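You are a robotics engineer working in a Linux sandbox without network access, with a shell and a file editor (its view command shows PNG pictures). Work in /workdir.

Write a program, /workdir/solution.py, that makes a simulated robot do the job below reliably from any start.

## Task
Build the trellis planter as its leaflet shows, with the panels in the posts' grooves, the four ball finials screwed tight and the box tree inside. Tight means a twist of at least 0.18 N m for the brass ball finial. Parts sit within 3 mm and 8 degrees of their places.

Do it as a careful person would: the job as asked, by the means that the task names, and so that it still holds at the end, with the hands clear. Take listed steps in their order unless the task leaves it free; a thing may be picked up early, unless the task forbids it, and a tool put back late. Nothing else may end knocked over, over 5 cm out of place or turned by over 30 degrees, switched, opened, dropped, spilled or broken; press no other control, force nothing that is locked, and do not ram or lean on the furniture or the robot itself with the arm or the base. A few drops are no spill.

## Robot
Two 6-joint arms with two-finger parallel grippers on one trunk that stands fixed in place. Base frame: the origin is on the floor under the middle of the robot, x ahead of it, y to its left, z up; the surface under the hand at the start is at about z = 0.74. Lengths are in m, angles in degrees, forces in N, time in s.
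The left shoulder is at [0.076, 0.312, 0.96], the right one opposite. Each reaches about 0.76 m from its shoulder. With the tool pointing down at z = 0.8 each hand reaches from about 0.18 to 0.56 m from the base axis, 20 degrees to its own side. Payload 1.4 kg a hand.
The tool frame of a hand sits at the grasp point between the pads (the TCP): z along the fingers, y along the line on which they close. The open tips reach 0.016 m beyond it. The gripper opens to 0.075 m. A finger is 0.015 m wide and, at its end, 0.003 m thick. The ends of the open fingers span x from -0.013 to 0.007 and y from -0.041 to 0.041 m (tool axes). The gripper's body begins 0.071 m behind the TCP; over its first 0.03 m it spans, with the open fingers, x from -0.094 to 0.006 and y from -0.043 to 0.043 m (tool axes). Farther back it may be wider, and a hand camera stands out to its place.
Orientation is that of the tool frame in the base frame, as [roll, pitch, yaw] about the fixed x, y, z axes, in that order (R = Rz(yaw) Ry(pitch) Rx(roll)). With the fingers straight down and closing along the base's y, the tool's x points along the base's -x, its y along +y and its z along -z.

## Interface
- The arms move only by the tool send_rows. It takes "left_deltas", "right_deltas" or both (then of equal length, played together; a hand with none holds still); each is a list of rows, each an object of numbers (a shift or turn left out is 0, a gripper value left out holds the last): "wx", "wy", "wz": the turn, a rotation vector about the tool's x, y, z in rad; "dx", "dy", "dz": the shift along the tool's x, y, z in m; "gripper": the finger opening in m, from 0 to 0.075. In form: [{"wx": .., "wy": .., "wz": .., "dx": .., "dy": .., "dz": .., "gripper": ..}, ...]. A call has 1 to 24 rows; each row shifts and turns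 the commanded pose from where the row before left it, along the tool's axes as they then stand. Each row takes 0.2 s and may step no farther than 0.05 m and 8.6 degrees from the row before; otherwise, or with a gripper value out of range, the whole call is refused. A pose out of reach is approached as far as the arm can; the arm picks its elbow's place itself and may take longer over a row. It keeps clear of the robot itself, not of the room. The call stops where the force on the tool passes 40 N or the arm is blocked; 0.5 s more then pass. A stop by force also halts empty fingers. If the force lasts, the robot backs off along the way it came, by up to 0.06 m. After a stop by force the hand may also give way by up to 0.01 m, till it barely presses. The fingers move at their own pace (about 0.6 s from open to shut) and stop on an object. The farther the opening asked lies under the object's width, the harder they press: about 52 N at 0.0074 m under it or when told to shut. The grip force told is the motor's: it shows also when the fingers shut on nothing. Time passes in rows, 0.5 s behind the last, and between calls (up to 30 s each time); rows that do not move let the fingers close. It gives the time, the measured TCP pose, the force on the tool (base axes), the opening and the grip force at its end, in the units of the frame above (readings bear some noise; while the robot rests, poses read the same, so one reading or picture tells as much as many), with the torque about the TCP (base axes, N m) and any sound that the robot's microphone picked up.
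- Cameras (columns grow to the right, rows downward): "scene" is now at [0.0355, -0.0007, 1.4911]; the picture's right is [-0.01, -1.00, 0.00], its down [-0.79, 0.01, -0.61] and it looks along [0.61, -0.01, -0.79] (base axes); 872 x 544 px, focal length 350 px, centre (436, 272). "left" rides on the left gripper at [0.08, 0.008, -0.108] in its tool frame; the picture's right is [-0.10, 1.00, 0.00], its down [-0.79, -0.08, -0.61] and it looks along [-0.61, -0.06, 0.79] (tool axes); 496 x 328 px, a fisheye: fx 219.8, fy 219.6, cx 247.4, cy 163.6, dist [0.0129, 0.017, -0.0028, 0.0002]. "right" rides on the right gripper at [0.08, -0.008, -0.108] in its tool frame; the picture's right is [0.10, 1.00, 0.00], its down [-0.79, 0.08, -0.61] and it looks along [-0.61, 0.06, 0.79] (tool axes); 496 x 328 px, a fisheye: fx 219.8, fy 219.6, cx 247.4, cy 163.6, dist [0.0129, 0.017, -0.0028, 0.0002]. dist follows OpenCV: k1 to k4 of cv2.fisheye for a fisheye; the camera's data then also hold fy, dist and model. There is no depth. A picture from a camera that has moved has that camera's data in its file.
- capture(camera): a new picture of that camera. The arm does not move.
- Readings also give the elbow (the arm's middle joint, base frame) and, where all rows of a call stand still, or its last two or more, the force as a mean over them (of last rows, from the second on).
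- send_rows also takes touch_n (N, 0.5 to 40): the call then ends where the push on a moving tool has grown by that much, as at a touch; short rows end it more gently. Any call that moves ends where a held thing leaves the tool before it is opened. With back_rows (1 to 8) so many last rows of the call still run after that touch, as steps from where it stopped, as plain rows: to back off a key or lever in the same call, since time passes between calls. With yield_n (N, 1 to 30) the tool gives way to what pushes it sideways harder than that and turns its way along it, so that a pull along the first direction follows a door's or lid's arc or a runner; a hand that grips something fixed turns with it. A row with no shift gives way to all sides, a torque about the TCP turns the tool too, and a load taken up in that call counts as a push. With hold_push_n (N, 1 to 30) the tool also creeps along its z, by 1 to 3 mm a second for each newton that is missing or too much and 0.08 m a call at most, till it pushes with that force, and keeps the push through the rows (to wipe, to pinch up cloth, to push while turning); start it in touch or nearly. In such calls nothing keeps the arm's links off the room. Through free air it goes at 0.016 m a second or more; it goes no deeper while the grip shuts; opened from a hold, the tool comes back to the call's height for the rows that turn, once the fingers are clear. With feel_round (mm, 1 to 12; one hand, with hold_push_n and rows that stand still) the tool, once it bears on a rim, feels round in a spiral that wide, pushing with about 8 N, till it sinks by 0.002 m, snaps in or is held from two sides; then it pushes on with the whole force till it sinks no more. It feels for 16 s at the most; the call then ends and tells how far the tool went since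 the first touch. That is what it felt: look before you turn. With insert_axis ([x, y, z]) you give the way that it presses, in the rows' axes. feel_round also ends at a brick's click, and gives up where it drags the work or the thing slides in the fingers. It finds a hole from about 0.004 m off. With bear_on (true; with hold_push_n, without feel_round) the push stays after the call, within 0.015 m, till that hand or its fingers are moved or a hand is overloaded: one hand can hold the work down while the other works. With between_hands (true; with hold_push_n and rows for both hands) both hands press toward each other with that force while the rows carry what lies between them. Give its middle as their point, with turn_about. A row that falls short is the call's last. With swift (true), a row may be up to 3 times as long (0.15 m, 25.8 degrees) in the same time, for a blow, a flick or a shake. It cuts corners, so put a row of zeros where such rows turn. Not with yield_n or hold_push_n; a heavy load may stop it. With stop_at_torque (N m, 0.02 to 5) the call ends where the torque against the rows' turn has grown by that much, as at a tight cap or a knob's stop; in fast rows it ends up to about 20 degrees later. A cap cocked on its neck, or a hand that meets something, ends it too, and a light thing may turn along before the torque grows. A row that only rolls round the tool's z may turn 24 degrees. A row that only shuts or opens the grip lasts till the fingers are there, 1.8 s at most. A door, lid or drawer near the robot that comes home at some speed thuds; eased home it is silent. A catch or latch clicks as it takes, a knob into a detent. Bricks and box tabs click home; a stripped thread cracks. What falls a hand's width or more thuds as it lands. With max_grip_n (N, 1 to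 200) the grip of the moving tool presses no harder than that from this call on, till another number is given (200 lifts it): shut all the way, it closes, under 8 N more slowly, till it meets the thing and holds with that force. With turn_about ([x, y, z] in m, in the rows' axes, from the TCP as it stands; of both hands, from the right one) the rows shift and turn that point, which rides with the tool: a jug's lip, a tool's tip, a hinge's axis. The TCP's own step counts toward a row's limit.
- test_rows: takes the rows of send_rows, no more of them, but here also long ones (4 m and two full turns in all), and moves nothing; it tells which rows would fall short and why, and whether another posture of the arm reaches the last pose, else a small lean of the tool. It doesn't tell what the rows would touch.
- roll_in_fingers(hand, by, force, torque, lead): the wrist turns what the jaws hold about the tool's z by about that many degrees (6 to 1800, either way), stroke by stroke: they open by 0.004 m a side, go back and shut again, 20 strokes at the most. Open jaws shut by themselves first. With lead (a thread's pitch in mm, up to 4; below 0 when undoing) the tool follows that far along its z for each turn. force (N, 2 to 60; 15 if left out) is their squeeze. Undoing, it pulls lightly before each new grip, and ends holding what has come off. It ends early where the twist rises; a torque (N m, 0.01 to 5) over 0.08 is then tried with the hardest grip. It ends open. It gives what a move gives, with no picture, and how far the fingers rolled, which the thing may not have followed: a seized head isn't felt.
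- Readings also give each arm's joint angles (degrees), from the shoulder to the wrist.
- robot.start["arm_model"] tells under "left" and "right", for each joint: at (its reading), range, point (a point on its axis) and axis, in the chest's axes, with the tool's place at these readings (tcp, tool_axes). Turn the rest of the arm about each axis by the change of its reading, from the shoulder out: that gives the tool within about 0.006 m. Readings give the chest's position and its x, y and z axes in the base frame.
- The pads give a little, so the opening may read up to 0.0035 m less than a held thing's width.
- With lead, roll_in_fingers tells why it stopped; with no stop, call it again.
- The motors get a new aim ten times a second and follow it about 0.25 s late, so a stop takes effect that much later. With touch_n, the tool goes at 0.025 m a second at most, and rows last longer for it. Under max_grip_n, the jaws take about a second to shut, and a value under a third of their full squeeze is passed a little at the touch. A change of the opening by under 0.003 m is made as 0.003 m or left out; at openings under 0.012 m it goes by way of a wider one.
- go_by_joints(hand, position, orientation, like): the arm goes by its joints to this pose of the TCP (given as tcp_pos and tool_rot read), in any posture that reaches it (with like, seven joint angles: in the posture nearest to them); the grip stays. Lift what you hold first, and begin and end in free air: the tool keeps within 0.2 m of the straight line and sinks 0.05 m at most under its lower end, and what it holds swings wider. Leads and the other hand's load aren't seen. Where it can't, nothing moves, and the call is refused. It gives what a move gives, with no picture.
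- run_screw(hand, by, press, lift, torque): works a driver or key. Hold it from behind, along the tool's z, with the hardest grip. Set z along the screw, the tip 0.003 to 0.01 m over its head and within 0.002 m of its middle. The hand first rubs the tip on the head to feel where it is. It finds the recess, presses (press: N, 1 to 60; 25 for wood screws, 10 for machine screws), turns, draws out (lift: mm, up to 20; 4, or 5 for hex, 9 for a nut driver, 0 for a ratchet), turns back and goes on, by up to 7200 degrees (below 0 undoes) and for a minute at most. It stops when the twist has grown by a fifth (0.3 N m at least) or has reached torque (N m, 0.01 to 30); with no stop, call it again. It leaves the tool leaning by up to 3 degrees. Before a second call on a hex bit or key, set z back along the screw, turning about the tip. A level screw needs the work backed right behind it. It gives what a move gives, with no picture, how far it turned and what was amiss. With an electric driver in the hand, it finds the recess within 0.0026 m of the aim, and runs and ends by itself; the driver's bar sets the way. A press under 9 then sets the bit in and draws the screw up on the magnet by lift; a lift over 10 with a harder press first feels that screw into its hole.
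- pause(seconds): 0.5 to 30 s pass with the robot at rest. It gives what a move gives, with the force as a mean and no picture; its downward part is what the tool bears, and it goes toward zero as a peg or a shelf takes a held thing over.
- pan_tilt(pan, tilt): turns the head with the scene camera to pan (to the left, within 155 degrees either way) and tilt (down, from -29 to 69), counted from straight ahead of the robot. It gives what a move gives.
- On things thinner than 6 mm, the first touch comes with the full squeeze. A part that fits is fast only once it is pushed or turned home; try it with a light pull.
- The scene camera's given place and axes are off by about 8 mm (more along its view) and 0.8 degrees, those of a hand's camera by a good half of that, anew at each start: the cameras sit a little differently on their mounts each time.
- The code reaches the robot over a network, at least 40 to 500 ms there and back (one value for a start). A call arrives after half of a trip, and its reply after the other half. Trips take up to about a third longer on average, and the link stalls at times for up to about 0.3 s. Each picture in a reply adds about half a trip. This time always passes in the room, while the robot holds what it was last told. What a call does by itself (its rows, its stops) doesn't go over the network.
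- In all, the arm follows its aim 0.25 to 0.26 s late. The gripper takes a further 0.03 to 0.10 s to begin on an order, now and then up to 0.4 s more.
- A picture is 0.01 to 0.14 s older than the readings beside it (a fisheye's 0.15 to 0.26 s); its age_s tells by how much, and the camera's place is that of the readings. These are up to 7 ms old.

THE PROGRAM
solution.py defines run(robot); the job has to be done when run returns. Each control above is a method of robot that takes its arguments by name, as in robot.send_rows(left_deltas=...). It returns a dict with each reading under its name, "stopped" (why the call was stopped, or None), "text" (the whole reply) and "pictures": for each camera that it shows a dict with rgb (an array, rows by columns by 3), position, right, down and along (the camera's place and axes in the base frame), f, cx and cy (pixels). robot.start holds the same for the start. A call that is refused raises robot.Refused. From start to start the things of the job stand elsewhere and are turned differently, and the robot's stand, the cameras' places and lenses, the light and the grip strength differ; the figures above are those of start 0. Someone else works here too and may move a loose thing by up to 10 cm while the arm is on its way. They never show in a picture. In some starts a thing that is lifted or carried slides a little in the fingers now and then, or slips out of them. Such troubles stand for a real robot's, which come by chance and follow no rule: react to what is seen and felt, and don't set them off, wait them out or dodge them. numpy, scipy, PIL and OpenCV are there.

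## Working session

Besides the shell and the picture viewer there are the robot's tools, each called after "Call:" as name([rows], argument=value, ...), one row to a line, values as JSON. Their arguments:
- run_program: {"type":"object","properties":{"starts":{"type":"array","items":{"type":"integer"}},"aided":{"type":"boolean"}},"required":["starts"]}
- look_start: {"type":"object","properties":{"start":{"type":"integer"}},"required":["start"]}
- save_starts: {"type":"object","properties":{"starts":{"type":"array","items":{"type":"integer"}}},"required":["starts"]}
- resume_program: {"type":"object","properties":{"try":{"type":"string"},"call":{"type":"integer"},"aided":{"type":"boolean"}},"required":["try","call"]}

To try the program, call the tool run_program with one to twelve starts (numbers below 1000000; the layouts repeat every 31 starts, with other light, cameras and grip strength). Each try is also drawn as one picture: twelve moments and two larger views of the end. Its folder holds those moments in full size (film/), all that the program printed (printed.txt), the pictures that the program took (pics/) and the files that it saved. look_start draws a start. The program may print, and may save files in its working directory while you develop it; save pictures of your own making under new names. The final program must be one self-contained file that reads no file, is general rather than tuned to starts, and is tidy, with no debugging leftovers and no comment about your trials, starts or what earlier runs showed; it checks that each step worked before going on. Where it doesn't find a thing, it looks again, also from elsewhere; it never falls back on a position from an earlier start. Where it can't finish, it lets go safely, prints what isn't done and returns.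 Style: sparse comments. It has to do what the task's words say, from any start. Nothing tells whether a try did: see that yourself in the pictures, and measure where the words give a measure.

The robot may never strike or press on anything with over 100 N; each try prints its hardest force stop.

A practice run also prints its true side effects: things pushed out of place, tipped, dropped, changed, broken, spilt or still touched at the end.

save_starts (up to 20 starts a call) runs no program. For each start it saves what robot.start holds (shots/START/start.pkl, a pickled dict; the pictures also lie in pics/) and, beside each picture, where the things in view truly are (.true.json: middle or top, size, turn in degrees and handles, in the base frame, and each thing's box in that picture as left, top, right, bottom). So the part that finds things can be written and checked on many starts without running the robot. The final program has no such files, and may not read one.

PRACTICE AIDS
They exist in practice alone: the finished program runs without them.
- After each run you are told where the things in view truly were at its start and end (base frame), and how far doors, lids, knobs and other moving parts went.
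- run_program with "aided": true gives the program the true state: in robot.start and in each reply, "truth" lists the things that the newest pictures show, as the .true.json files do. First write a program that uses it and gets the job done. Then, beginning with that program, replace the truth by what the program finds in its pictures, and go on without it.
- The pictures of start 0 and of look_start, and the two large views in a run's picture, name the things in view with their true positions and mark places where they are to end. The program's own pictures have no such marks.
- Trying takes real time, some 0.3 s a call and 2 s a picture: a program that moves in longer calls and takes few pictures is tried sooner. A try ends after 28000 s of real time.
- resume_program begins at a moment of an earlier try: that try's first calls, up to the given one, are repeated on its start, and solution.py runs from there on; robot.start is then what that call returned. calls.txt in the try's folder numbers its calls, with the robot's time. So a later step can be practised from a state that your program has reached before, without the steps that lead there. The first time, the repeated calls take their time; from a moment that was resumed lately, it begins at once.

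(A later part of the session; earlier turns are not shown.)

```bash
cd /workdir && cat src/d_arm.py && cat src/c_estimate.py
```

```text
# ---------------------------------------------------------------- arms

class Trouble(Exception):
    """A step could not be done."""


FRICTION = np.array([0.35, 1.1, 1.1, 0.88, 0.68, 0.6])
BACKLASH = np.array([0.13, 0.08, 0.08, 0.05, 0.05, 0.1])
JOINT_DOUBT = np.array([1.0, 1.2, 1.4, 1.6, 1.4, 2.0])
JOINT_PLAY = np.array([0.08, 0.12, 0.15, 0.2, 0.15, 0.2])
ROW_KEYS = ('dx', 'dy', 'dz', 'wx', 'wy', 'wz')
FULL_OPENING = 75 * MM
THREAD_PITCH = 1 * MM


def read_pose(reply, side):
    rotation = Rotation.from_euler('xyz', reply[side + '_tool_rot'], degrees=True)
    return pose_of(rotation.as_matrix(), reply[side + '_tcp_pos'])


class Arm:
    """One arm, moved in true poses: it allows for the joints' errors, friction and sag."""

    def __init__(self, robot, side, estimate):
        self.robot, self.side, self.estimate = robot, side, estimate
        self.errors = estimate.forget(JointErrors(None, self), JOINT_DOUBT)
        self.tool = estimate.forget(JointErrors(self.errors, self), JOINT_PLAY)
        mount = inv(read_pose(robot.start, side)) @ camera_pose(robot.start['pictures'][side])
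        self.camera = estimate.forget(Frame(self.tool, mount), doubt((3.5, 3.5, 5.5), 0.4))
        shapes = [finger_shapes(mirror) for mirror in (1, -1)]
        self.outlines = [Frame(self.tool, np.eye(4), edges) for edges, _ in shapes]
        self.fingers = [Frame(self.tool, np.eye(4), bulk) for _, bulk in shapes]
        self.bulk = [*self.fingers, Frame(self.tool, np.eye(4), hand_shape())]
        self.housing = Frame(self.tool, mount, camera_shape())
        self.palm = Frame(self.tool, np.eye(4))
        self.reading = inverse(side, read_pose(robot.start, side))[0]
        self.slack, self.sag, self.friction = np.zeros(6), np.zeros(6), FRICTION.copy()
        self.command, self.held = None, None
        self.take(robot.start)

    @property
    def joints(self):
        return self.reading + self.slack + self.errors.local + self.tool.local

    @property
    def pose(self):
        return forward(self.side, self.joints)

    def margin(self, pose):
        return inverse(self.side, pose)[1]

    def take(self, reply, through=()):
        """Takes in a reply's readings; `through` are the readings passed on the way."""
        way = np.diff([self.reading, *through, inverse(self.side, read_pose(reply, self.side))[0]], axis=0)
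        for step in way:
            self.slack = np.clip(self.slack - step, -BACKLASH, BACKLASH)
        self.reading = self.reading + way.sum(0)
        keep = np.exp(-np.abs(way).sum() / 60)
        self.tool.local = self.tool.local * keep
        self.estimate.forget(self.tool, JOINT_PLAY * np.sqrt(1 - keep ** 2), keep)
        self.estimate.loosen(self.errors, np.full(6, 0.04 * np.sqrt(1 - keep ** 2)))
        self.gap = reply[self.side + '_finger_gap']
        for finger, mirror in zip(self.outlines + self.fingers, (1, -1, 1, -1)):
            finger.local = shift(y=mirror * self.gap / 2)

    def resync(self):
        """Sets the commanded pose, which a stop leaves unknown, to where the arm is."""
        pose = forward(self.side, self.reading + self.sag)
        position = pose[:3, 3].round(4)
        angles = Rotation.from_matrix(pose[:3, :3]).as_euler('xyz', degrees=True).round(1)
        self.take(self.robot.go_by_joints(hand=self.side, position=position.tolist(), orientation=angles.tolist()))
        self.command = pose_of(Rotation.from_euler('xyz', angles, degrees=True).as_matrix(), position)

    def send(self, aims, opening=None, through=()):
        """Plays one row for each joint aim. Returns whether all of them ran."""
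        if self.command is None:
            self.resync()
        rows = []
        for aim in aims:
            goal = forward(self.side, aim)
            distance, angle = apart(self.command, goal)
            for left in range(int(max(distance / 0.048, angle / 8.3)) + 1, 0, -1):
                step = (step_between(self.command, goal) / left).round(4)
                self.command = self.command @ step_pose(step)
                rows.append(dict(zip(ROW_KEYS, step.tolist())))
        if opening is not None:
            rows[0]['gripper'] = opening
        for first in range(0, len(rows), 24):
            reply = self.robot.send_rows(**{self.side + '_deltas': rows[first:first + 24]})
            if reply['stopped'] or cut_short(reply):
                self.take(reply)
                self.resync()
                return False
        self.take(reply, through)
        return True

    def follow(self, path, opening=None, free=True, lead=0.0):
        """Moves through true joint angles, one row each. In free air it learns from where it ends."""
        path = np.vstack([self.joints, path]) - self.errors.local - self.tool.local
        speed = np.diff(path, axis=0)
        pace = np.abs(speed).max(1, keepdims=True)
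        way = np.clip(speed / (pace + 1e-6) * pace.sum() / 0.1, -1, 1)
        readings = path[1:] + way * BACKLASH - (1 - np.abs(way)) * self.slack
        aims = list(readings + way * self.friction + self.sag + lead)
        done = self.send(aims + [aims[-1]] * 2 + [readings[-1] + self.sag], opening, readings[:-3])
        moving = np.abs(speed[-8:].sum(0)) > 0.8
        if free and not done:
            raise Trouble('the arm was stopped on its way')
        if free:
            error = np.clip(readings[-1] - self.reading, -1.5, 1.5) * moving
            self.friction = np.clip(self.friction + 0.12 * error * way[-1], 0.6 * FRICTION, 1.5 * FRICTION)
            self.sag += 0.3 * error
        return done

    def line(self, *poses, speed=0.02, **options):
        """Moves along straight lines; `speed` is the longest row."""
        path, start = [], self.pose
        for goal in poses:
            distance, angle = apart(start, goal)
            path += [between(start, goal, share) for share in eased(max(distance / speed, angle / (250 * speed)))]
            start = goal
        solved = [inverse(self.side, pose) for pose in path]
        if min(margin for _, margin in solved) < min(0.0, self.margin(self.pose)):
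            raise Trouble('a pose is out of reach')
        return self.follow([q for q, _ in solved], **options)

    def rise(self, height):
        """Goes straight up, as far as the reach allows."""
        goals = [shift(z=z) @ self.pose for z in np.linspace(height, 0, 8)]
        self.line(next(goal for goal in goals if self.margin(goal) >= min(self.margin(self.pose), 2) - 1e-6))

    def swing(self, goal, **options):
        """Moves straight in joint space."""
        start, (end, margin) = self.joints, inverse(self.side, goal)
        if margin < 0:
            raise Trouble('a pose is out of reach')
        distance, angle = apart(self.pose, goal)
        rows = max(distance / 0.03, angle / 6.5, np.abs(end - start).max() / 7)
        return self.follow([start + share * (end - start) for share in eased(rows)], **options)

    def haul(self, pose, lead):
        """Pulls a load along the table, aiming ahead by `lead`. Returns the lead that it should have had."""
        self.line(pose, speed=0.01, free=False, lead=lead)
        lead = np.clip(lead + 0.8 * (inverse(self.side, pose)[0] - self.joints), -7, 7)
        self.relax()
        return lead

    def relax(self):
        """Stops pressing on whatever the hand touches."""
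        return self.send([self.reading + self.sag])

    def grip(self, opening, force=200):
        rows = {self.side + '_deltas': [{'gripper': float(opening)}]}
        self.take(self.robot.send_rows(max_grip_n=force, **rows))

    def roll(self, degrees, torque):
        """Turns what lies between the jaws clockwise. Returns how far, and whether it met that torque."""
        reply = self.robot.roll_in_fingers(hand=self.side, by=degrees, force=20, torque=torque,
                                           lead=np.sign(degrees) * THREAD_PITCH / MM)
        self.take(reply)
        self.resync()
        return reply['fingers rolled'], 'rose to the torque' in reply['text']


def eased(rows):
    """Shares of a move, row by row, that start and end gently; `rows` is its length at full speed."""
    steps = np.r_[0.35, 0.7, np.ones(int(np.ceil(max(rows - 2.2, 0)))), 0.7, 0.35, 0.15]
    if rows < 1:
        steps = np.ones(int(4 + 3 * rows))
    return np.cumsum(steps) / steps.sum()


def cut_short(reply):
    return 'commanded pose' in reply['text'] or 'out of reach' in reply['text']


# ---------------------------------------------------------------- pictures

class View:
    """A picture and the frame of the camera that took it."""

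    def __init__(self, picture, camera):
        self.camera = camera
        self.rgb = picture['rgb'].astype(np.float32)
        self.focal = np.array([picture['f'], picture.get('fy', picture['f'])])
        self.centre = np.array([picture['cx'], picture['cy']]) - 0.5
        self.dist = picture.get('dist')
        self.maps = {}
        self.usable = np.zeros(self.rgb.shape[:2], np.uint8)
        self.usable[4:-4, 4:-4] = 1
        if self.dist is not None:
            rows, cols = np.indices(self.usable.shape)
            self.usable[np.hypot(cols - self.centre[0], rows - self.centre[1]) > 1.09 * self.focal[0]] = 0

    def bend(self, theta):
        k, t2 = self.dist, theta ** 2
        return theta * (1 + t2 * (k[0] + t2 * (k[1] + t2 * (k[2] + t2 * k[3]))))

    def lens(self, points):
        """Pixels of points given in the camera's frame."""
        if self.dist is None:
            return points[..., :2] / np.maximum(points[..., 2:], 1e-3) * self.focal + self.centre
        r = np.maximum(np.hypot(points[..., 0], points[..., 1]), 1e-9)
        scale = self.bend(np.minimum(np.arctan2(r, points[..., 2]), 1.6)) / r
        return points[..., :2] * scale[..., None] * self.focal + self.centre

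    def pixels(self, points):
        return self.lens(apply(inv(self.camera.pose), points))

    def look_up(self, image, pixels):
        height, width = image.shape[:2]
        cols = np.clip(pixels[..., 0] + 0.5, 0, width - 1).astype(int)
        rows = np.clip(pixels[..., 1] + 0.5, 0, height - 1).astype(int)
        return image[rows, cols]

    def sample(self, image, pixels):
        flat = pixels.reshape(len(pixels), -1, 2).astype(np.float32)
        values = cv2.remap(image, flat, None, cv2.INTER_CUBIC, borderMode=cv2.BORDER_REPLICATE)
        return values.reshape(pixels.shape[:-1] + image.shape[2:])

    def edge_maps(self, blur):
        """How clearly the picture has an edge, for each of eight directions of its normal."""
        if blur not in self.maps:
            smooth = cv2.GaussianBlur(self.rgb, (0, 0), 0.8)
            gx, gy = cv2.Sobel(smooth, -1, 1, 0, scale=1 / 8), cv2.Sobel(smooth, -1, 0, 1, scale=1 / 8)
            xx, xy, yy = (gx * gx).sum(2), (gx * gy).sum(2), (gy * gy).sum(2)
            clear = self.usable / (xx + yy + 8.0 ** 2) / 0.6
            layers = []
            for a in np.arange(8) * np.pi / 4:
                layer = np.maximum((xx - yy) * np.cos(a) + 2 * xy * np.sin(a) - 0.4 * (xx + yy), 0) * clear
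                layer = cv2.GaussianBlur(layer.astype(np.float32), (0, 0), blur)
                layers.append(layer - 0.7 * cv2.GaussianBlur(layer, (0, 0), 3 * blur + 3))
            self.maps[blur] = np.stack(layers, -1)
        return self.maps[blur]

    def edge_scores(self, points, tangents, weights, moves, blur):
        """Mean edge evidence for the points under each of several rigid moves."""
        maps, scores = self.edge_maps(blur), []
        to_camera = (inv(self.camera.pose) @ moves).astype(np.float32)
        both = np.vstack([points, points + MM * tangents]).astype(np.float32)
        for part in np.array_split(to_camera, len(moves) * len(points) // 200000 + 1):
            uv = self.lens(both @ part[:, :3, :3].transpose(0, 2, 1) + part[:, None, :3, 3])
            uv, along = uv[:, :len(points)], uv[:, len(points):] - uv[:, :len(points)]
            layer = np.rint(np.arctan2(along[..., 0], -along[..., 1]) * 8 / np.pi).astype(int) % 8
            cols = np.clip(uv[..., 0] + 0.5, 0, maps.shape[1] - 1).astype(int)
            rows = np.clip(uv[..., 1] + 0.5, 0, maps.shape[0] - 1).astype(int)
            scores.append(maps[rows, cols, layer] @ weights / weights.sum())
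        return np.concatenate(scores)


def camera_pose(picture):
    axes = np.column_stack([picture['right'], picture['down'], picture['along']])
    return pose_of(Rotation.from_matrix(axes).as_matrix(), picture['position'])


class Edges:
    """The edge samples of one body that a view should show."""

    def __init__(self, view, body, screens):
        self.view, self.body = view, body
        pose, eye = body.pose, view.camera.at
        rows = body.shape.edges_from(apply(inv(pose), eye))
        world, tangents = apply(pose, rows[:, :3]), rows[:, 3:6] @ pose[:3, :3].T
        uv = view.pixels(world)
        along = (view.pixels(world + 1e-4 * tangents) - uv) / 1e-4
        keep = view.look_up(view.usable, uv) > 0
        for screen in {body, *screens}:
            to_screen = inv(screen.pose)
            keep[keep] = ~screen.shape.hides(apply(to_screen, eye), apply(to_screen, world[keep]))
        density = np.clip(np.linalg.norm(along, axis=1) * body.shape.spacing / 2.5, 0.1, 1.3)
        self.points, self.tangents, self.uv = rows[keep, :3], tangents[keep], uv[keep]
        self.normal, self.weight = unit(along[keep, ::-1] * [1, -1]), (rows[:, 6] * density)[keep]
        self.found, self.strength = self.uv.copy(), np.zeros(len(self.uv))

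    def world(self):
        return apply(self.body.pose, self.points)

    def measure(self, reach):
        """Finds, across each sample, the likeliest edge of the picture."""
        if not len(self.uv):
            return self
        s = np.arange(-np.ceil(reach) - 1.5, np.ceil(reach) + 1.6, 0.5)
        tangent = self.normal[:, ::-1] * [1, -1]
        grid = (self.uv[:, None, None] + s[None, :, None, None] * self.normal[:, None, None]
                + np.array([-1.2, 0, 1.2])[None, None, :, None] * tangent[:, None, None])
        profile = self.view.sample(self.view.rgb, grid).mean(2)
        slope = np.linalg.norm(profile[:, 3:] + profile[:, 2:-1] - profile[:, 1:-2] - profile[:, :-3], axis=2) / 2
        s = (s[1:-2] + s[2:-1]) / 2
        before, peak, after = slope[:, :-2], slope[:, 1:-1], slope[:, 2:]
        offset = s[1:-1] + 0.25 * (before - after) / np.minimum(before - 2 * peak + after, -1e-6)
        strength = peak ** 2 / (peak ** 2 + FAINT_EDGE ** 2) * ((peak >= before) & (peak > after))
        score = strength * np.sqrt(peak) * np.exp(-(offset / reach) ** 2 * 1.5) * (np.abs(offset) < reach + 0.5)
        best = np.arange(len(score)), score.argmax(1)
        self.strength = strength[best] * (score[best] > 0)
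        self.found = self.uv + self.normal * np.where(self.strength > 0, offset[best], 0)[:, None]
        return self

    def misses(self):
        return ((self.found - self.view.pixels(self.world())) * self.normal).sum(1)

    def slopes(self, about):
        """How far each sample moves across its edge for a shift of the body and a turn about a point."""
        world = self.world()
        uv = self.view.pixels(world + 1e-5 * np.eye(4, 3, -1)[:, None])
        slope = ((uv[1:] - uv[0]) * self.normal).sum(2).T / 1e-5
        return np.c_[slope, np.cross(world - about, slope)]

    def hits(self):
        return float((self.weight * self.strength * (np.abs(self.misses()) < 1.0)).sum())


def agreement(sets):
    """The share of the expected edges that the picture confirms."""
    return sum(edges.hits() for edges in sets) / (sum(edges.weight.sum() for edges in sets) + 2.0)


FAINT_EDGE, EDGE_NOISE = 8.0, 1.2


# ---------------------------------------------------------------- estimating poses

def doubt(shifts, turns):
    """Standard deviations of a pose, from mm and degrees."""
    return np.r_[np.broadcast_to(shifts, 3) * MM, np.radians(np.broadcast_to(turns, 3))]


class Frame:
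    """A pose on a parent frame. Its errors are a shift and a turn about `pivot`, in its own axes."""

    def __init__(self, parent, local, shape=None, pivot=(0.0, 0.0, 0.0)):
        self.parent, self.local, self.shape, self.pivot = parent, local, shape, shift(*pivot)

    @property
    def pose(self):
        return self.local if self.parent is None else self.parent.pose @ self.local

    @property
    def at(self):
        return self.pose[:3, 3]

    def move(self, step):
        self.local = self.local @ self.pivot @ step_pose(step) @ inv(self.pivot)

    def twists(self, about):
        frame = self.pose @ self.pivot
        axes = frame[:3, :3]
        return np.block([[axes, np.cross(axes.T, about - frame[:3, 3]).T], [np.zeros((3, 3)), axes]])


class JointErrors(Frame):
    """The tool's frame; its errors are those of the arm's joint readings, in degrees."""

    def __init__(self, parent, arm):
        super().__init__(parent, np.zeros(6))
        self.arm = arm

    @property
    def pose(self):
        return self.arm.pose

    def move(self, step):
        self.local = self.local + step

    def twists(self, about):
        return joint_twists(self.arm.side, self.arm.joints, about) * np.pi / 180


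class Estimate:
    """A Kalman filter over all uncertain frames, fed by the edges that the pictures show."""

    def __init__(self):
        self.slots, self.cov = {}, np.zeros((0, 0))
        self.random = np.random.default_rng(0)

    def forget(self, frame, spread, keep=0.0):
        """Sets how uncertain a frame is; `keep` is the share of its old error that stays."""
        if frame not in self.slots:
            self.slots[frame] = slice(len(self.cov), len(self.cov) + 6)
            self.cov = block_diag(self.cov, np.zeros((6, 6)))
        slot = self.slots[frame]
        self.cov[slot] *= np.reshape(keep, (-1, 1))
        self.cov[:, slot] *= keep
        self.cov[slot, slot] += np.diag(np.square(spread))
        return frame

    def loosen(self, frame, spread):
        self.forget(frame, spread, 1.0)

    def twists(self, frame, about):
        result = np.zeros((6, len(self.cov)))
        while frame is not None:
            if frame in self.slots:
                result[:, self.slots[frame]] = frame.twists(about)
            frame = frame.parent
        return result

    def relative(self, body, other, about):
        return self.twists(body, about) - self.twists(other, about)

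    def move(self, step):
        for frame, slot in self.slots.items():
            if step[slot].any():
                frame.move(step[slot])

    def state(self):
        return [frame.local for frame in self.slots], self.cov.copy()

    def restore(self, state):
        for frame, local in zip(self.slots, state[0]):
            frame.local = local
        self.cov = state[1].copy()

    def pin(self, view, body, pixels):
        """Takes the body's place in the picture as known to so many pixels."""
        uv = view.pixels(body.at + 1e-5 * np.eye(4, 3, -1))
        slopes = (uv[1:] - uv[0]).T / 1e-5 @ self.relative(body, view.camera, body.at)[:3]
        shared = self.cov @ slopes.T
        self.cov = self.cov - shared @ np.linalg.solve(slopes @ shared + pixels ** 2 * np.eye(2), shared.T)

    def candidates(self, view, bodies, screens, count=3):
        """The likeliest places of the bodies, taken as one, each as a move in the world."""
        sets = [Edges(view, body, screens) for body in bodies]
        points, tangents = np.vstack([e.world() for e in sets]), np.vstack([e.tangents for e in sets])
        weights = np.concatenate([e.weight for e in sets])
        if weights.sum() < LEAST_EDGE:
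            return []
        some = self.random.permutation(len(points))[:160]
        points, tangents, weights, centre = points[some], tangents[some], weights[some], points.mean(0)
        relative = self.relative(bodies[0], view.camera, centre)
        root = np.linalg.cholesky(relative @ self.cov @ relative.T + 1e-13 * np.eye(6))
        flow = (view.pixels(points + 1e-3 * (root[:3].T[:, None] + np.cross(root[3:].T[:, None], points - centre)))
                - view.pixels(points)).reshape(6, -1) / 1e-3
        power, axes = np.linalg.eigh(flow @ flow.T / len(points))
        size = np.sqrt(np.maximum(power, 1e-6))
        if size.max() < 0.6:
            return [np.eye(4)]

        def moves(draws):
            twists = draws @ (root @ axes).T
            result = np.tile(np.eye(4), (len(draws), 1, 1))
            result[:, :3, :3] = Rotation.from_rotvec(twists[:, 3:]).as_matrix()
            result[:, :3, 3] = centre + twists[:, :3] - result[:, :3, :3] @ centre
            return result

        def ranked(draws, blur):
            scores = view.edge_scores(points, tangents, weights, moves(draws), blur)
            return draws[np.argsort(0.001 * (draws ** 2).sum(1) - scores)]

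        blur = 1.3 if np.prod(1 + 2.5 * size) < 15000 else 2.6
        total = int(np.clip(np.prod(1 + 3.2 * size / blur), 300, 25000))
        draws = ranked(self.random.normal(0, 1.4, (total, 6)) * (size > 0.3), blur)
        for stride in (blur, 0.8):
            seeds = distinct(draws, size, 2.0, 16)
            near = self.random.normal(0, 1, (80, 1, 6)) * np.minimum(0.6 * stride / size, 0.7)
            draws = ranked(np.vstack([seeds, (seeds + near).reshape(-1, 6)]), 1.3)
        return moves(distinct(draws, size, 3.0, count))

    def displace(self, view, body, move):
        """Makes the least change of the unknowns that moves the body so against the camera."""
        wanted, total = inv(view.camera.pose) @ move @ body.pose, np.zeros(len(self.cov))
        for _ in range(2):
            goal, pose = view.camera.pose @ wanted, body.pose
            twist = np.r_[goal[:3, 3] - pose[:3, 3], Rotation.from_matrix(goal[:3, :3] @ pose[:3, :3].T).as_rotvec()]
            relative = self.relative(body, view.camera, pose[:3, 3])
            spread = relative @ self.cov @ relative.T + np.diag(doubt(0.2, 0.1) ** 2)
            step = self.cov @ relative.T @ np.linalg.solve(spread, twist)
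            self.move(step)
            total += step
        return total

    def fit(self, view, bodies, screens, change):
        """Lays the bodies' edges on the picture's and tells how well they agree."""
        identity = np.eye(len(self.cov))
        for reach in (3.0, 2.0, 1.4, 1.4):
            sets = [Edges(view, body, screens).measure(reach) for body in bodies]
            for scale in (0.5 * reach, 0.3 * reach):
                information, pull = np.zeros_like(self.cov), np.zeros(len(self.cov))
                for edges in sets:
                    about, miss = edges.body.at, edges.misses()
                    relative, slopes = self.relative(edges.body, view.camera, about), edges.slopes(about)
                    weight = edges.weight * edges.strength / (1 + (miss / scale) ** 2) / EDGE_NOISE ** 2
                    information += relative.T @ (slopes.T * weight) @ slopes @ relative
                    pull += relative.T @ (slopes.T @ (weight * miss))
                system = identity + self.cov @ information
                wanted = np.linalg.solve(system, self.cov @ (pull + information @ change))
                self.move(wanted - change)
                change = wanted
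        cov = np.linalg.solve(system, self.cov)
        self.cov = (cov + cov.T) / 2
        return agreement(sets)

    def find(self, view, bodies, screens, least):
        """Looks for the bodies near where they are expected, and keeps what it learns if they are there."""
        before = self.state()
        best, found = 0.0, before
        for move in self.candidates(view, bodies, screens):
            share = self.fit(view, bodies, screens, self.displace(view, bodies[0], move))
            if share > best + 0.01:
                best, found = share, self.state()
            self.restore(before)
        if best >= least:
            self.restore(found)
        return best


LEAST_EDGE = 8.0


def distinct(draws, scale, gap, count):
    """The first draws that lie at least `gap` apart."""
    chosen, draws = [], draws[:3000]
    while len(draws) and len(chosen) < count:
        chosen.append(draws[0])
        draws = draws[np.linalg.norm((draws - draws[0]) * scale, axis=1) > gap]
    return np.array(chosen)
```

```bash
cd /workdir && ls runs | tail -20 && for s in 0 9 19 26; do echo "=== $s"; cut -c1-260 runs/019_start$s/printed.txt | grep -v '^$' | tail -40; done
```

```text
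007_start0
008_start0
008_start19
008_start22
009_start0
009_start7
010_start0
011_start19
012_start0
012_start19
013_start19
014_start0
015_start19
016_start19
017_start19
018_start19
019_start0
019_start19
019_start26
019_start9
=== 0
    raise Trouble(f'the {bodies[0].kind} is not where it was')
<run_path>.Trouble: the base is not where it was
   look 39 call 95 base 0.93 moved [-2.6  3.1  0.2] [-0.   0.   1.4] (0.3s)
   look 40 call 95 panel+post+rack 0.92 moved [ -9.5 -10.   -0.2] [ 0. -0. -0.] (0.5s)
   look 41 call 95 rim 0.89 moved [3.3 1.5 0.1] [-0.  -0.  -2.9] (0.1s)
   look 42 call 95 tree 0.90 moved [ 5.6  3.2 -0.1] [-0.  0.  0.] (0.1s)
pull left [-56.0 56.0 75.0 | 180.0 20.0 90.0] 3 1.0 -3.825530011313262
   look 43 call 98 base 0.86 moved [ 1.4 -3.4  2. ] [-0.4 -0.1 -0.1] (0.2s)
   look 44 call 100 base 0.82 moved [ 0.2 -0.6  0.4] [-0.2 -0.1  0. ] (0.2s)
   look 45 call 102 base 0.82 moved [-0.2 -0.4 -0.1] [-0.  -0.  -0.1] (0.2s)
   look 46 call 107 base 0.64 moved [-1.9  0.8  3. ] [-0.2 -0.8 -0.3] (0.3s)
leg [0.37 0.04 0.74] [387.2 41.7 740.0 | 0.0 -0.0 -1.9] 0.0079 [ 0.66  -0.47   0.171  2.682 -0.96  -0.601] [([0.385, 0.041, 0.809], -91.0, 2)]
   look 47 call 110 base 0.26 moved [0. 0. 0.] [0. 0. 0.] (0.4s)
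   look 48 call 110 base 0.40 moved [0. 0. 0.] [0. 0. 0.] (0.3s)
TROUBLE base the base is not where it was call 110
Traceback (most recent call last):
  File "solution.py", line 1374, in slide_base
    self.pull(route)
    ~~~~~~~~~^^^^^^^
  File "solution.py", line 1361, in pull
    self.track(arm, self.picture(arm), self.base, [self.base], (doubt((4, 4, 0), (0, 0, 3)), PUSHED))
    ~~~~~~~~~~^^^^^^^^^^^^^^^^^^^^^^^^^^^^^^^^^^^^^^^^^^^^^^^^^^^^^^^^^^^^^^^^^^^^^^^^^^^^^^^^^^^^^^^
  File "solution.py", line 1068, in track
    raise Trouble(f'the {bodies[0].kind} is not where it was')
<run_path>.Trouble: the base is not where it was
Traceback (most recent call last):
  File "solution.py", line 1625, in run
    try: step();break
         ~~~~^^
  File "solution.py", line 1374, in slide_base
    self.pull(route)
    ~~~~~~~~~^^^^^^^
  File "solution.py", line 1361, in pull
    self.track(arm, self.picture(arm), self.base, [self.base], (doubt((4, 4, 0), (0, 0, 3)), PUSHED))
    ~~~~~~~~~~^^^^^^^^^^^^^^^^^^^^^^^^^^^^^^^^^^^^^^^^^^^^^^^^^^^^^^^^^^^^^^^^^^^^^^^^^^^^^^^^^^^^^^^
  File "solution.py", line 1068, in track
    raise Trouble(f'the {bodies[0].kind} is not where it was')
<run_path>.Trouble: the base is not where it was
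left errors [-1.021  0.404 -0.118 -0.248 -0.029  1.452] friction [0.389 1.22  1.04  0.838 0.653 0.568] sag [ 0.053 -0.09  -0.153 -0.073 -0.025  0.026]
right errors [-0.133 -0.175  0.335 -1.41  -0.089 -0.804] friction [0.383 1.106 0.94  0.845 0.734 0.578] sag [ 0.003  0.104 -0.358 -0.041  0.019  0.117]
=== 9
    ~~~~~~~~~~^^^^^^^^^^^^^^^^^^^^^^^^^^^^^^^^^^^^^^^^^^^^^^^^^^^^^^^^^^^^^^^^^^^^^^^^^^^^^^^^^^^^^^^
  File "solution.py", line 1068, in track
    raise Trouble(f'the {bodies[0].kind} is not where it was')
<run_path>.Trouble: the base is not where it was
   look 37 call 90 base 0.94 moved [-0.4 -0.7  0.1] [-0.   0.   1.2] (0.3s)
   look 38 call 90 panel+post+rack 0.96 moved [-11.4   1.7  -0.1] [-0. -0.  0.] (0.5s)
   look 39 call 90 rim 0.88 moved [-0.3 -4.4 -0.1] [ 0. -0.  3.] (0.1s)
   look 40 call 90 tree 0.94 moved [-0.3  3.1 -0. ] [ 0.  0. -0.] (0.1s)
pull left [-56.0 56.0 75.0 | 180.0 20.0 90.0] 4 1.0 -0.7298216234572763
   look 41 call 92 base 0.85 moved [-0.8 -1.3  0.7] [-0.   0.2  0.5] (0.2s)
   look 42 call 94 base 0.84 moved [ 0.4 -0.4  0.6] [-0.  -0.2 -0.1] (0.2s)
   look 43 call 96 base 0.84 moved [-0.2  0.1  0.1] [-0. -0.  0.] (0.2s)
   look 44 call 101 base 0.51 moved [0. 0. 0.] [0. 0. 0.] (0.3s)
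   look 45 call 101 base 0.52 moved [0. 0. 0.] [0. 0. 0.] (0.3s)
TROUBLE base the base is not where it was call 101
Traceback (most recent call last):
  File "solution.py", line 1374, in slide_base
    self.pull(route)
    ~~~~~~~~~^^^^^^^
  File "solution.py", line 1361, in pull
    self.track(arm, self.picture(arm), self.base, [self.base], (doubt((4, 4, 0), (0, 0, 3)), PUSHED))
    ~~~~~~~~~~^^^^^^^^^^^^^^^^^^^^^^^^^^^^^^^^^^^^^^^^^^^^^^^^^^^^^^^^^^^^^^^^^^^^^^^^^^^^^^^^^^^^^^^
  File "solution.py", line 1068, in track
    raise Trouble(f'the {bodies[0].kind} is not where it was')
<run_path>.Trouble: the base is not where it was
Traceback (most recent call last):
  File "solution.py", line 1625, in run
    try: step();break
         ~~~~^^
  File "solution.py", line 1374, in slide_base
    self.pull(route)
    ~~~~~~~~~^^^^^^^
  File "solution.py", line 1361, in pull
    self.track(arm, self.picture(arm), self.base, [self.base], (doubt((4, 4, 0), (0, 0, 3)), PUSHED))
    ~~~~~~~~~~^^^^^^^^^^^^^^^^^^^^^^^^^^^^^^^^^^^^^^^^^^^^^^^^^^^^^^^^^^^^^^^^^^^^^^^^^^^^^^^^^^^^^^^
  File "solution.py", line 1068, in track
    raise Trouble(f'the {bodies[0].kind} is not where it was')
<run_path>.Trouble: the base is not where it was
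left errors [-0.664  1.037 -1.016  2.489 -0.134 -2.024] friction [0.449 1.226 0.995 0.831 0.727 0.637] sag [ 0.002 -0.063 -0.274  0.014 -0.06  -0.035]
right errors [ 0.132 -0.321  0.731 -0.027  0.429 -0.113] friction [0.407 1.226 1.063 0.897 0.687 0.555] sag [-0.067 -0.046 -0.128 -0.165 -0.09  -0.057]
=== 19
    ~~~~~~~~~~^^^^^^^^^^^^^^^^^^^^^^^^^^^^^^^^^^^^^^^^^^^^^^^^^^^^^^^^^^^^^^^^^^^^^^^^^^^^^^^^^^^^^^^
  File "solution.py", line 1068, in track
    raise Trouble(f'the {bodies[0].kind} is not where it was')
<run_path>.Trouble: the base is not where it was
   look 25 call 51 base 0.93 moved [-0.6 -1.5  0.1] [-0.   0.   0.8] (0.3s)
   look 26 call 51 panel+post+rack 0.95 moved [-0.9 -1.7 -0.1] [-0. -0. -0.] (0.6s)
   look 27 call 51 rim 0.92 moved [ 4.3 -3.8  0. ] [-0.  -0.  -2.9] (0.1s)
   look 28 call 51 tree 0.91 moved [ 5.7 -4.1 -0. ] [-0.  0. -0.] (0.1s)
pull left [-56.0 56.0 75.0 | 180.0 20.0 90.0] 7 1.0 -4.064460720018182
   look 29 call 54 base 0.85 moved [-0.4  0.8 -0.6] [0.2 0.1 0.1] (0.3s)
   look 30 call 56 base 0.84 moved [-0.6 -1.7  1. ] [-0.2 -0.2 -0.2] (0.2s)
   look 31 call 58 base 0.79 moved [-0.1  0.2  0.1] [ 0.  -0.   0.1] (0.2s)
   look 32 call 63 base 0.40 moved [0. 0. 0.] [0. 0. 0.] (0.3s)
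   look 33 call 63 base 0.44 moved [0. 0. 0.] [0. 0. 0.] (0.3s)
TROUBLE base the base is not where it was call 63
Traceback (most recent call last):
  File "solution.py", line 1374, in slide_base
    self.pull(route)
    ~~~~~~~~~^^^^^^^
  File "solution.py", line 1361, in pull
    self.track(arm, self.picture(arm), self.base, [self.base], (doubt((4, 4, 0), (0, 0, 3)), PUSHED))
    ~~~~~~~~~~^^^^^^^^^^^^^^^^^^^^^^^^^^^^^^^^^^^^^^^^^^^^^^^^^^^^^^^^^^^^^^^^^^^^^^^^^^^^^^^^^^^^^^^
  File "solution.py", line 1068, in track
    raise Trouble(f'the {bodies[0].kind} is not where it was')
<run_path>.Trouble: the base is not where it was
Traceback (most recent call last):
  File "solution.py", line 1625, in run
    try: step();break
         ~~~~^^
  File "solution.py", line 1374, in slide_base
    self.pull(route)
    ~~~~~~~~~^^^^^^^
  File "solution.py", line 1361, in pull
    self.track(arm, self.picture(arm), self.base, [self.base], (doubt((4, 4, 0), (0, 0, 3)), PUSHED))
    ~~~~~~~~~~^^^^^^^^^^^^^^^^^^^^^^^^^^^^^^^^^^^^^^^^^^^^^^^^^^^^^^^^^^^^^^^^^^^^^^^^^^^^^^^^^^^^^^^
  File "solution.py", line 1068, in track
    raise Trouble(f'the {bodies[0].kind} is not where it was')
<run_path>.Trouble: the base is not where it was
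left errors [-0.516  0.445 -0.165  0.552 -0.808 -0.152] friction [0.38  1.201 0.994 0.852 0.734 0.705] sag [ 0.061  0.192 -0.261 -0.005 -0.057 -0.061]
right errors [-0.023 -0.163  0.341 -0.188  0.174 -0.756] friction [0.385 1.098 1.103 0.899 0.698 0.612] sag [-0.002  0.026 -0.168 -0.077  0.023  0.036]
=== 26
    ~~~~~~~~~~^^^^^^^^^^^^^^^^^^^^^^^^^^^^^^^^^^^^^^^^^^^^^^^^^^^^^^^^^^^^^^^^^^^^^^^^^^^^^^^^^^^^^^^
  File "solution.py", line 1068, in track
    raise Trouble(f'the {bodies[0].kind} is not where it was')
<run_path>.Trouble: the base is not where it was
   look 31 call 72 base 0.92 moved [ 2.7 -2.1  0.2] [-0.   0.  -1.6] (0.3s)
   look 32 call 72 panel+post+rack 0.94 moved [-0.8 -4.2 -0.1] [0. 0. 0.] (0.6s)
   look 33 call 72 rim 0.90 moved [ 5.2 -1.5 -0.2] [ 0.  -0.  -2.9] (0.1s)
   look 34 call 72 tree 0.93 moved [-6.5 -2.1 -0.1] [ 0. -0.  0.] (0.1s)
pull left [-56.0 56.0 75.0 | 180.0 20.0 90.0] 6 1.0 -0.4497262715139385
   look 35 call 74 base 0.82 moved [-1.   0.4 -0.5] [ 0.1  0.1 -0.3] (0.2s)
   look 36 call 76 base 0.80 moved [-0.1 -0.5  0.5] [-0.1 -0.1  0.1] (0.2s)
   look 37 call 78 base 0.76 moved [-0.  -0.2 -0.1] [-0.   0.  -0.2] (0.2s)
   look 38 call 83 base 0.44 moved [0. 0. 0.] [0. 0. 0.] (0.3s)
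   look 39 call 83 base 0.44 moved [0. 0. 0.] [0. 0. 0.] (0.3s)
TROUBLE base the base is not where it was call 83
Traceback (most recent call last):
  File "solution.py", line 1374, in slide_base
    self.pull(route)
    ~~~~~~~~~^^^^^^^
  File "solution.py", line 1361, in pull
    self.track(arm, self.picture(arm), self.base, [self.base], (doubt((4, 4, 0), (0, 0, 3)), PUSHED))
    ~~~~~~~~~~^^^^^^^^^^^^^^^^^^^^^^^^^^^^^^^^^^^^^^^^^^^^^^^^^^^^^^^^^^^^^^^^^^^^^^^^^^^^^^^^^^^^^^^
  File "solution.py", line 1068, in track
    raise Trouble(f'the {bodies[0].kind} is not where it was')
<run_path>.Trouble: the base is not where it was
Traceback (most recent call last):
  File "solution.py", line 1625, in run
    try: step();break
         ~~~~^^
  File "solution.py", line 1374, in slide_base
    self.pull(route)
    ~~~~~~~~~^^^^^^^
  File "solution.py", line 1361, in pull
    self.track(arm, self.picture(arm), self.base, [self.base], (doubt((4, 4, 0), (0, 0, 3)), PUSHED))
    ~~~~~~~~~~^^^^^^^^^^^^^^^^^^^^^^^^^^^^^^^^^^^^^^^^^^^^^^^^^^^^^^^^^^^^^^^^^^^^^^^^^^^^^^^^^^^^^^^
  File "solution.py", line 1068, in track
    raise Trouble(f'the {bodies[0].kind} is not where it was')
<run_path>.Trouble: the base is not where it was
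left errors [-1.254  0.703 -0.585  2.931 -0.555 -1.861] friction [0.432 1.224 1.006 0.809 0.75  0.632] sag [-0.045  0.015 -0.301  0.151 -0.094 -0.166]
right errors [0. 0. 0. 0. 0. 0.] friction [0.355 1.118 1.065 0.859 0.68  0.634] sag [-0.014 -0.044 -0.087  0.052  0.     0.085]
```

```bash
cd /workdir && cat dev/hooks.py dev/make.py dev/show.py dev/common.py; cat src/a_geometry.py
```

```text
import traceback
_G={'truth':{}}
class _Rec:
    def __init__(s,robot):
        s._r=robot;s.start=robot.start;s.Refused=robot.Refused;s.n=0
    def __getattr__(s,name):
        f=getattr(s._r,name)
        def call(**k):
            r=f(**k);s.n+=1
            ex=[l for l in r.get('text','').split('\n') if l and not l.startswith(('time:','left_','right_','chest','head pan','left joints allow','right joints allow'))]
            if name!='capture' and (ex or r.get('stopped')): print('   !!',s.n,name,r.get('stopped'),ex)
            if r.get('truth') is not None: _G['truth']=r['truth']
            if 'right_force' in r: _G['last']=r
            return r
        return call
def truth_of(thing,base=None):
    if not _G['truth']: return ''
    if isinstance(thing,str): return [(t['centre'],t['yaw'],t['tilt']) for t in _G['truth'] if t['name']==thing]
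    kind=thing.kind
    h={'post':.043,'panel':.0425,'rim':.005,'finial':.0165,'tree':.0975,'base':.0665}[kind]
    c=apply(thing.pose,[0,0,h]);T=[t for t in _G['truth'] if kind in t['name']]
    if not T: return ''
    t=min(T,key=lambda t:np.linalg.norm(t['centre']-c))
    b=[t for t in _G['truth'] if t['name']=='slate base']
    if base is None or not b: return 'TRUE %s yaw %s tilt %s'%(t['centre'],t['yaw'],t['tilt'])
    B=standing(*b[0]['centre'][:2],TABLE+h,b[0]['yaw'])
    return 'TRUE %s yaw %.0f tilt %s'%(np.round(apply(inv(B),t['centre'])*1000,1),wrap(t['yaw']-b[0]['yaw'],90),t['tilt'])
_find=Estimate.find
def _find2(self,view,bodies,screens,least):
    job=_G['job'];_G['k']=_G.get('k',0)+1
    blob=dumps((job,view.camera,bodies,screens))
    before=[inv(view.camera.pose)@b.pose for b in bodies[:1]];t0=_time.process_time()
    a=_find(self,view,bodies,screens,least)
    kinds='+'.join(sorted({([k for k,s in SHAPES.items() if s is b.shape]+['finger'])[0] for b in bodies}))
    d=step_between(before[0]@bodies[0].pivot,inv(view.camera.pose)@bodies[0].pose@bodies[0].pivot)
    print('   look %d call %d %s %.2f moved %s %s (%.1fs)'%(_G['k'],job.robot.n,kinds,a,np.round(d[:3]*1000,1),np.round(np.degrees(d[3:]),1),_time.process_time()-t0))
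    pickle.dump(dict(blob=blob,after=dumps((job,view.camera,bodies,screens)),png=cv2.imencode('.png',view.rgb.astype(np.uint8))[1],focal=view.focal,centre=view.centre,dist=view.dist,truth=_G['truth'],kinds=kinds,a=a),open('look%03d.pkl'%_G['k'],'wb'))
    return a
Estimate.find=_find2
_follow=Arm.follow
_moves=[]
def _follow2(self,path,**k):
    start=self.joints;sag,fr=self.sag.copy(),self.friction.copy()
    r=_follow(self,path,**k)
    _moves.append(dict(side=self.side,start=start,path=np.array(path),end=self.joints,sag=sag,friction=fr,k=k,n=_G['job'].robot.n,held=None if self.held is None else [n for n,s in SHAPES.items() if s is self.held.shape][0],force=np.r_[_G['last'][self.side+'_force'],_G['last'][self.side+'_moment']]))
    return r
Arm.follow=_follow2
def run(robot):
    np.set_printoptions(suppress=True,linewidth=200,precision=3)
    rec=_Rec(robot)
    if RESUME:
        job,rec.n,first=loads(base64.b64decode(RESUME),rec);_G['k']=500;first=FIRST or first
    else: job,first=Builder(rec),None
    _G['job']=job
    try:
        for name,step in job.steps():
            if first and name!=first: continue
            first=None
            print('==',name,'call',rec.n);open('state_%s.bin'%name.replace(' ',''),'wb').write(dumps((job,rec.n,name)))
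            if name==STOP: break
            for attempt in range(3):
                try: step();break
                except Trouble as e:
                    print('TROUBLE',name,e,'call',rec.n);traceback.print_exc(file=__import__('sys').stdout,limit=-3)
                    rec.capture(camera='scene')
                    if any(a.held for a in job.arms.values()) or attempt==2: raise
                    for a in job.arms.values():
                        if a.gap<.012: a.grip(.04)
                    job.survey()
        else: open('state_end.bin','wb').write(dumps((job,rec.n,'end')));print('== end call',rec.n)
    except Exception: traceback.print_exc(file=__import__('sys').stdout)
    for a in job.arms.values(): print(a.side,'errors',a.errors.local,'friction',a.friction,'sag',a.sag)
    print('\n'*1500)
    pickle.dump(_moves,open('moves.pkl','wb'))
"""make.py [stop] [state file] [first step] [extra file] : dev build; make.py final : clean build"""
import sys,glob,base64
src=''.join(open(f).read() for f in sorted(glob.glob('/workdir/src/*.py')))
if sys.argv[1:2]==['final']: open('/workdir/solution.py','w').write(src);sys.exit()
a=sys.argv[1:]+['']*4
res=base64.b64encode(open(a[1],'rb').read()).decode() if a[1] else ''
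src+=open('/workdir/dev/common.py').read()+'\nSTOP=%r\nRESUME=%r\nFIRST=%r\n'%(a[0],res,a[2])+open('/workdir/dev/hooks.py').read()
if a[3]: src+=open(a[3]).read()
open('/workdir/solution.py','w').write(src);compile(src,'s','exec')
"""show.py run k1 k2 ... [-s scale] [-b x0,y0,x1,y1] [-c cols] [-r refit] [-n no overlay]"""
from dv2 import *
import argparse
globals().update(load('abcdefg'))
def get(run,k,which='after'):
    d=pickle.load(open(glob.glob(f'/workdir/runs/{run}*')[0]+'/look%03d.pkl'%k,'rb'))
    job,cam,bodies,screens=loads(d[which])
    pic=dict(rgb=cv2.imdecode(d['png'],1),f=d['focal'][0],fy=d['focal'][1],cx=d['centre'][0]+.5,cy=d['centre'][1]+.5,dist=d['dist'])
    return job,View(pic,cam),bodies,screens,d
if __name__=='__main__':
    p=argparse.ArgumentParser();p.add_argument('run');p.add_argument('k',nargs='+',type=int);p.add_argument('-s',type=float,default=1.5);p.add_argument('-b');p.add_argument('-c',type=int,default=2);p.add_argument('-r',action='store_true');p.add_argument('-n',action='store_true');p.add_argument('-p',action='store_true')
    a=p.parse_args();ims=[]
    for k in a.k:
        job,v,bodies,screens,d=get(a.run,k,'blob' if a.r or a.p else 'after')
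        if a.r: print(k,job.estimate.find(v,bodies,screens),d['a'])
        im=overlay(v,[] if a.n else bodies,screens,a.s)
        if a.b:
            b=[int(float(x)*a.s) for x in a.b.split(',')];im=im[b[1]:b[3],b[0]:b[2]].copy()
        cv2.putText(im,'%d %.2f'%(k,d['a']),(4,16),0,.55,(0,255,255),1,cv2.LINE_AA);ims.append(im)
    mosaic(ims,min(a.c,len(ims)),'/workdir/v/a.png')

# ================= dev only
import pickle, gzip, io, base64, time as _time
def _shapes():
    return {id(s):k for k,s in SHAPES.items()}
class _P(pickle.Pickler):
    def persistent_id(self,o):
        if isinstance(o,type) and globals().get(o.__name__) is o and o.__name__[0]!='_' and o.__name__ not in('Rotation','ConvexHull'): return ('c',o.__name__)
        if type(o).__name__=='_Rec': return ('r','')
        if type(o).__name__=='Shape' and id(o) in _shapes(): return ('s',_shapes()[id(o)])
class _U(pickle.Unpickler):
    robot=None
    def persistent_load(self,p):
        return globals()[p[1]] if p[0]=='c' else SHAPES[p[1]] if p[0]=='s' else self.robot
def dumps(o):
    b=io.BytesIO();_P(b,4).dump(o);return gzip.compress(b.getvalue(),1)
def loads(b,robot=None):
    u=_U(io.BytesIO(gzip.decompress(b)));u.robot=robot;return u.load()
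def overlay(view,bodies,screens,s=2):
    im=cv2.resize((255*(np.clip(view.rgb,0,255)/255)**.75).astype(np.uint8)[...,::-1],None,fx=s,fy=s,interpolation=cv2.INTER_CUBIC)
    for b in bodies:
        e=Edges(view,b,screens).measure(1.4)
        if not len(e.uv): continue
        for p,k in zip(e.uv,(np.abs(e.misses())<1)&(e.strength>.3)):
            cv2.circle(im,tuple(np.int32((p+.5)*s*16-8).tolist()),10 if s<3 else 16,(255,255,0) if k else (255,0,255),-1,cv2.LINE_AA,4)
    return im
def brief(T):
    r=Rotation.from_matrix(T[:3,:3]).as_euler('xyz',degrees=True)
    return '[%.1f %.1f %.1f | %.1f %.1f %.1f]'%(*(T[:3,3]*1000),*r)
"""Builds the trellis planter: posts, panels, top rim, finials and box tree."""
import itertools
from functools import partial

import cv2
import numpy as np
from scipy.linalg import block_diag
from scipy.optimize import linear_sum_assignment
from scipy.sparse.csgraph import dijkstra
from scipy.spatial import ConvexHull
from scipy.spatial.transform import Rotation

MM = 0.001
TABLE = 0.74
UP = np.array([0.0, 0.0, 1.0])


# ---------------------------------------------------------------- poses

def unit(v):
    v = np.asarray(v, float)
    return v / np.maximum(np.linalg.norm(v, axis=-1, keepdims=True), 1e-12)


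def wrap(angle, period=360.0):
    return (angle + period / 2) % period - period / 2


def shift(x=0.0, y=0.0, z=0.0):
    T = np.eye(4)
    T[:3, 3] = x, y, z
    return T


def turn(axis, degrees):
    c, s = np.cos(np.radians(degrees)), np.sin(np.radians(degrees))
    i, j = {'x': (1, 2), 'y': (2, 0), 'z': (0, 1)}[axis]
    T = np.eye(4)
    T[i, i], T[i, j], T[j, i], T[j, j] = c, -s, s, c
    return T


def pose_of(rotation, position):
    T = np.eye(4)
    T[:3, :3], T[:3, 3] = rotation, position
    return T


def inv(T):
    return pose_of(T[:3, :3].T, -T[:3, :3].T @ T[:3, 3])


def apply(T, points):
    return np.asarray(points, float) @ T[:3, :3].T + T[:3, 3]


def step_pose(step):
    return pose_of(Rotation.from_rotvec(step[3:]).as_matrix(), step[:3])


def step_between(A, B):
    """Shift and rotation vector that lead from A to B, in A's axes."""
    D = inv(A) @ B
    return np.r_[D[:3, 3], Rotation.from_matrix(D[:3, :3]).as_rotvec()]


def apart(A, B):
    step = step_between(A, B)
    return np.linalg.norm(step[:3]), np.degrees(np.linalg.norm(step[3:]))


def between(A, B, share):
    return A @ step_pose(step_between(A, B) * share)


def standing(x, y, z, yaw=0.0):
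    return shift(x, y, z) @ turn('z', yaw)


def yaw_of(T):
    return np.degrees(np.arctan2(T[1, 0] - T[0, 1], T[0, 0] + T[1, 1]))


def tilt_of(T):
    return np.degrees(np.arccos(np.clip(T[2, 2], -1, 1)))


def pointing(yaw=0.0, lean=0.0, side=0.0):
    """Tool axes: fingers down, then leant so that they point out along yaw."""
    return turn('z', yaw) @ turn('y', -lean) @ turn('x', side) @ turn('y', 180)


# ---------------------------------------------------------------- arm kinematics

SIGN = {'left': 1.0, 'right': -1.0}
JOINT_LOW = np.array([-148.0, -88, 2, -88, 2, -118])
JOINT_HIGH = np.array([173.0, 118, 175, 88, 178, 118])
UPPER_ARM, FOREARM, WRIST_LINK = 0.264, np.array([0.245, 0.0, 0.06]), 0.074
WRIST_TO_TCP = np.array([0.044, 0.0, 0.1663])
HAND_SPHERES = np.array([[80, 0, -115, 35], [-44, 45, -95, 45], [-44, -45, -95, 45], [-44, 0, -166, 65]]) * MM


def shoulder(side):
    return np.array([0.06, 0.3 * SIGN[side], 0.96])


def link_frames(side, q):
    s = SIGN[side]
    frames = [shift(*shoulder(side)) @ turn('z', -s * q[0])]
    for link in (shift(x=0.02) @ turn('y', q[1]),
                 shift(z=UPPER_ARM) @ turn('y', q[2] - 90),
                 shift(*FOREARM) @ turn('y', q[3] - 90),
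                 shift(z=-WRIST_LINK) @ turn('x', s * (q[4] - 90)),
                 turn('z', s * q[5]),
                 turn('y', 180) @ shift(*WRIST_TO_TCP)):
        frames.append(frames[-1] @ link)
    return frames


def forward(side, q):
    return link_frames(side, q)[-1]


def joint_twists(side, q, about):
    """Motion of the point `about` and turn of the tool for one radian of each joint."""
    s, columns = SIGN[side], []
    for frame, axis, sign in zip(link_frames(side, q), (2, 1, 1, 1, 0, 2), (-s, 1, 1, 1, s, s)):
        spin = sign * frame[:3, axis]
        columns.append(np.r_[np.cross(spin, about - frame[:3, 3]), spin])
    return np.array(columns).T


def inverse(side, T):
    """Joint angles for a tool pose, and their least distance from a limit (below 0: out of reach)."""
    s = SIGN[side]
    wrist = apply(T, -WRIST_TO_TCP) - shoulder(side)
    swing = np.degrees(np.arctan2(wrist[1], wrist[0]))
    M = turn('z', -swing) @ T @ turn('y', 180)
    pitch = np.arctan2(M[0, 2], M[2, 2])
    out = np.hypot(wrist[0], wrist[1]) - 0.02 + WRIST_LINK * np.sin(pitch)
    up = wrist[2] + WRIST_LINK * np.cos(pitch)
    fore = np.linalg.norm(FOREARM)
    cos_bend = (out ** 2 + up ** 2 - UPPER_ARM ** 2 - fore ** 2) / (2 * UPPER_ARM * fore)
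    bend = np.arccos(np.clip(cos_bend, -1, 1))
    q2 = np.arctan2(out, up) - np.arctan2(fore * np.sin(bend), UPPER_ARM + fore * np.cos(bend))
    q3 = bend + np.arctan2(FOREARM[2], FOREARM[0])
    q = np.degrees([-s * np.radians(swing), q2, q3, pitch - q2 - q3 + np.pi,
                    np.pi / 2 - s * np.arcsin(np.clip(M[1, 2], -1, 1)), s * np.arctan2(M[1, 0], M[1, 1])])
    stretch = np.degrees(bend) / 2 if cos_bend < 1 else 100 * (1 - cos_bend)
    return q, min((q - JOINT_LOW).min(), (JOINT_HIGH - q).min(), stretch, body_room(side, T) / MM)


def body_room(side, T):
    """How far the hand and its camera stay from the robot's own trunk and shoulder."""
    centres = apply(T, HAND_SPHERES[:, :3])
    trunk = np.hypot(np.maximum(centres[:, 0] - 0.158, 0), np.maximum(centres[:, 2] - 0.915, 0))
    out = np.maximum(np.hypot(*(centres - shoulder(side))[:, :2].T) - 0.055, 0)
    column = np.hypot(out, np.maximum(centres[:, 2] - 1.02, 0))
    return (np.minimum(trunk, column) - HAND_SPHERES[:, 3]).min()
```

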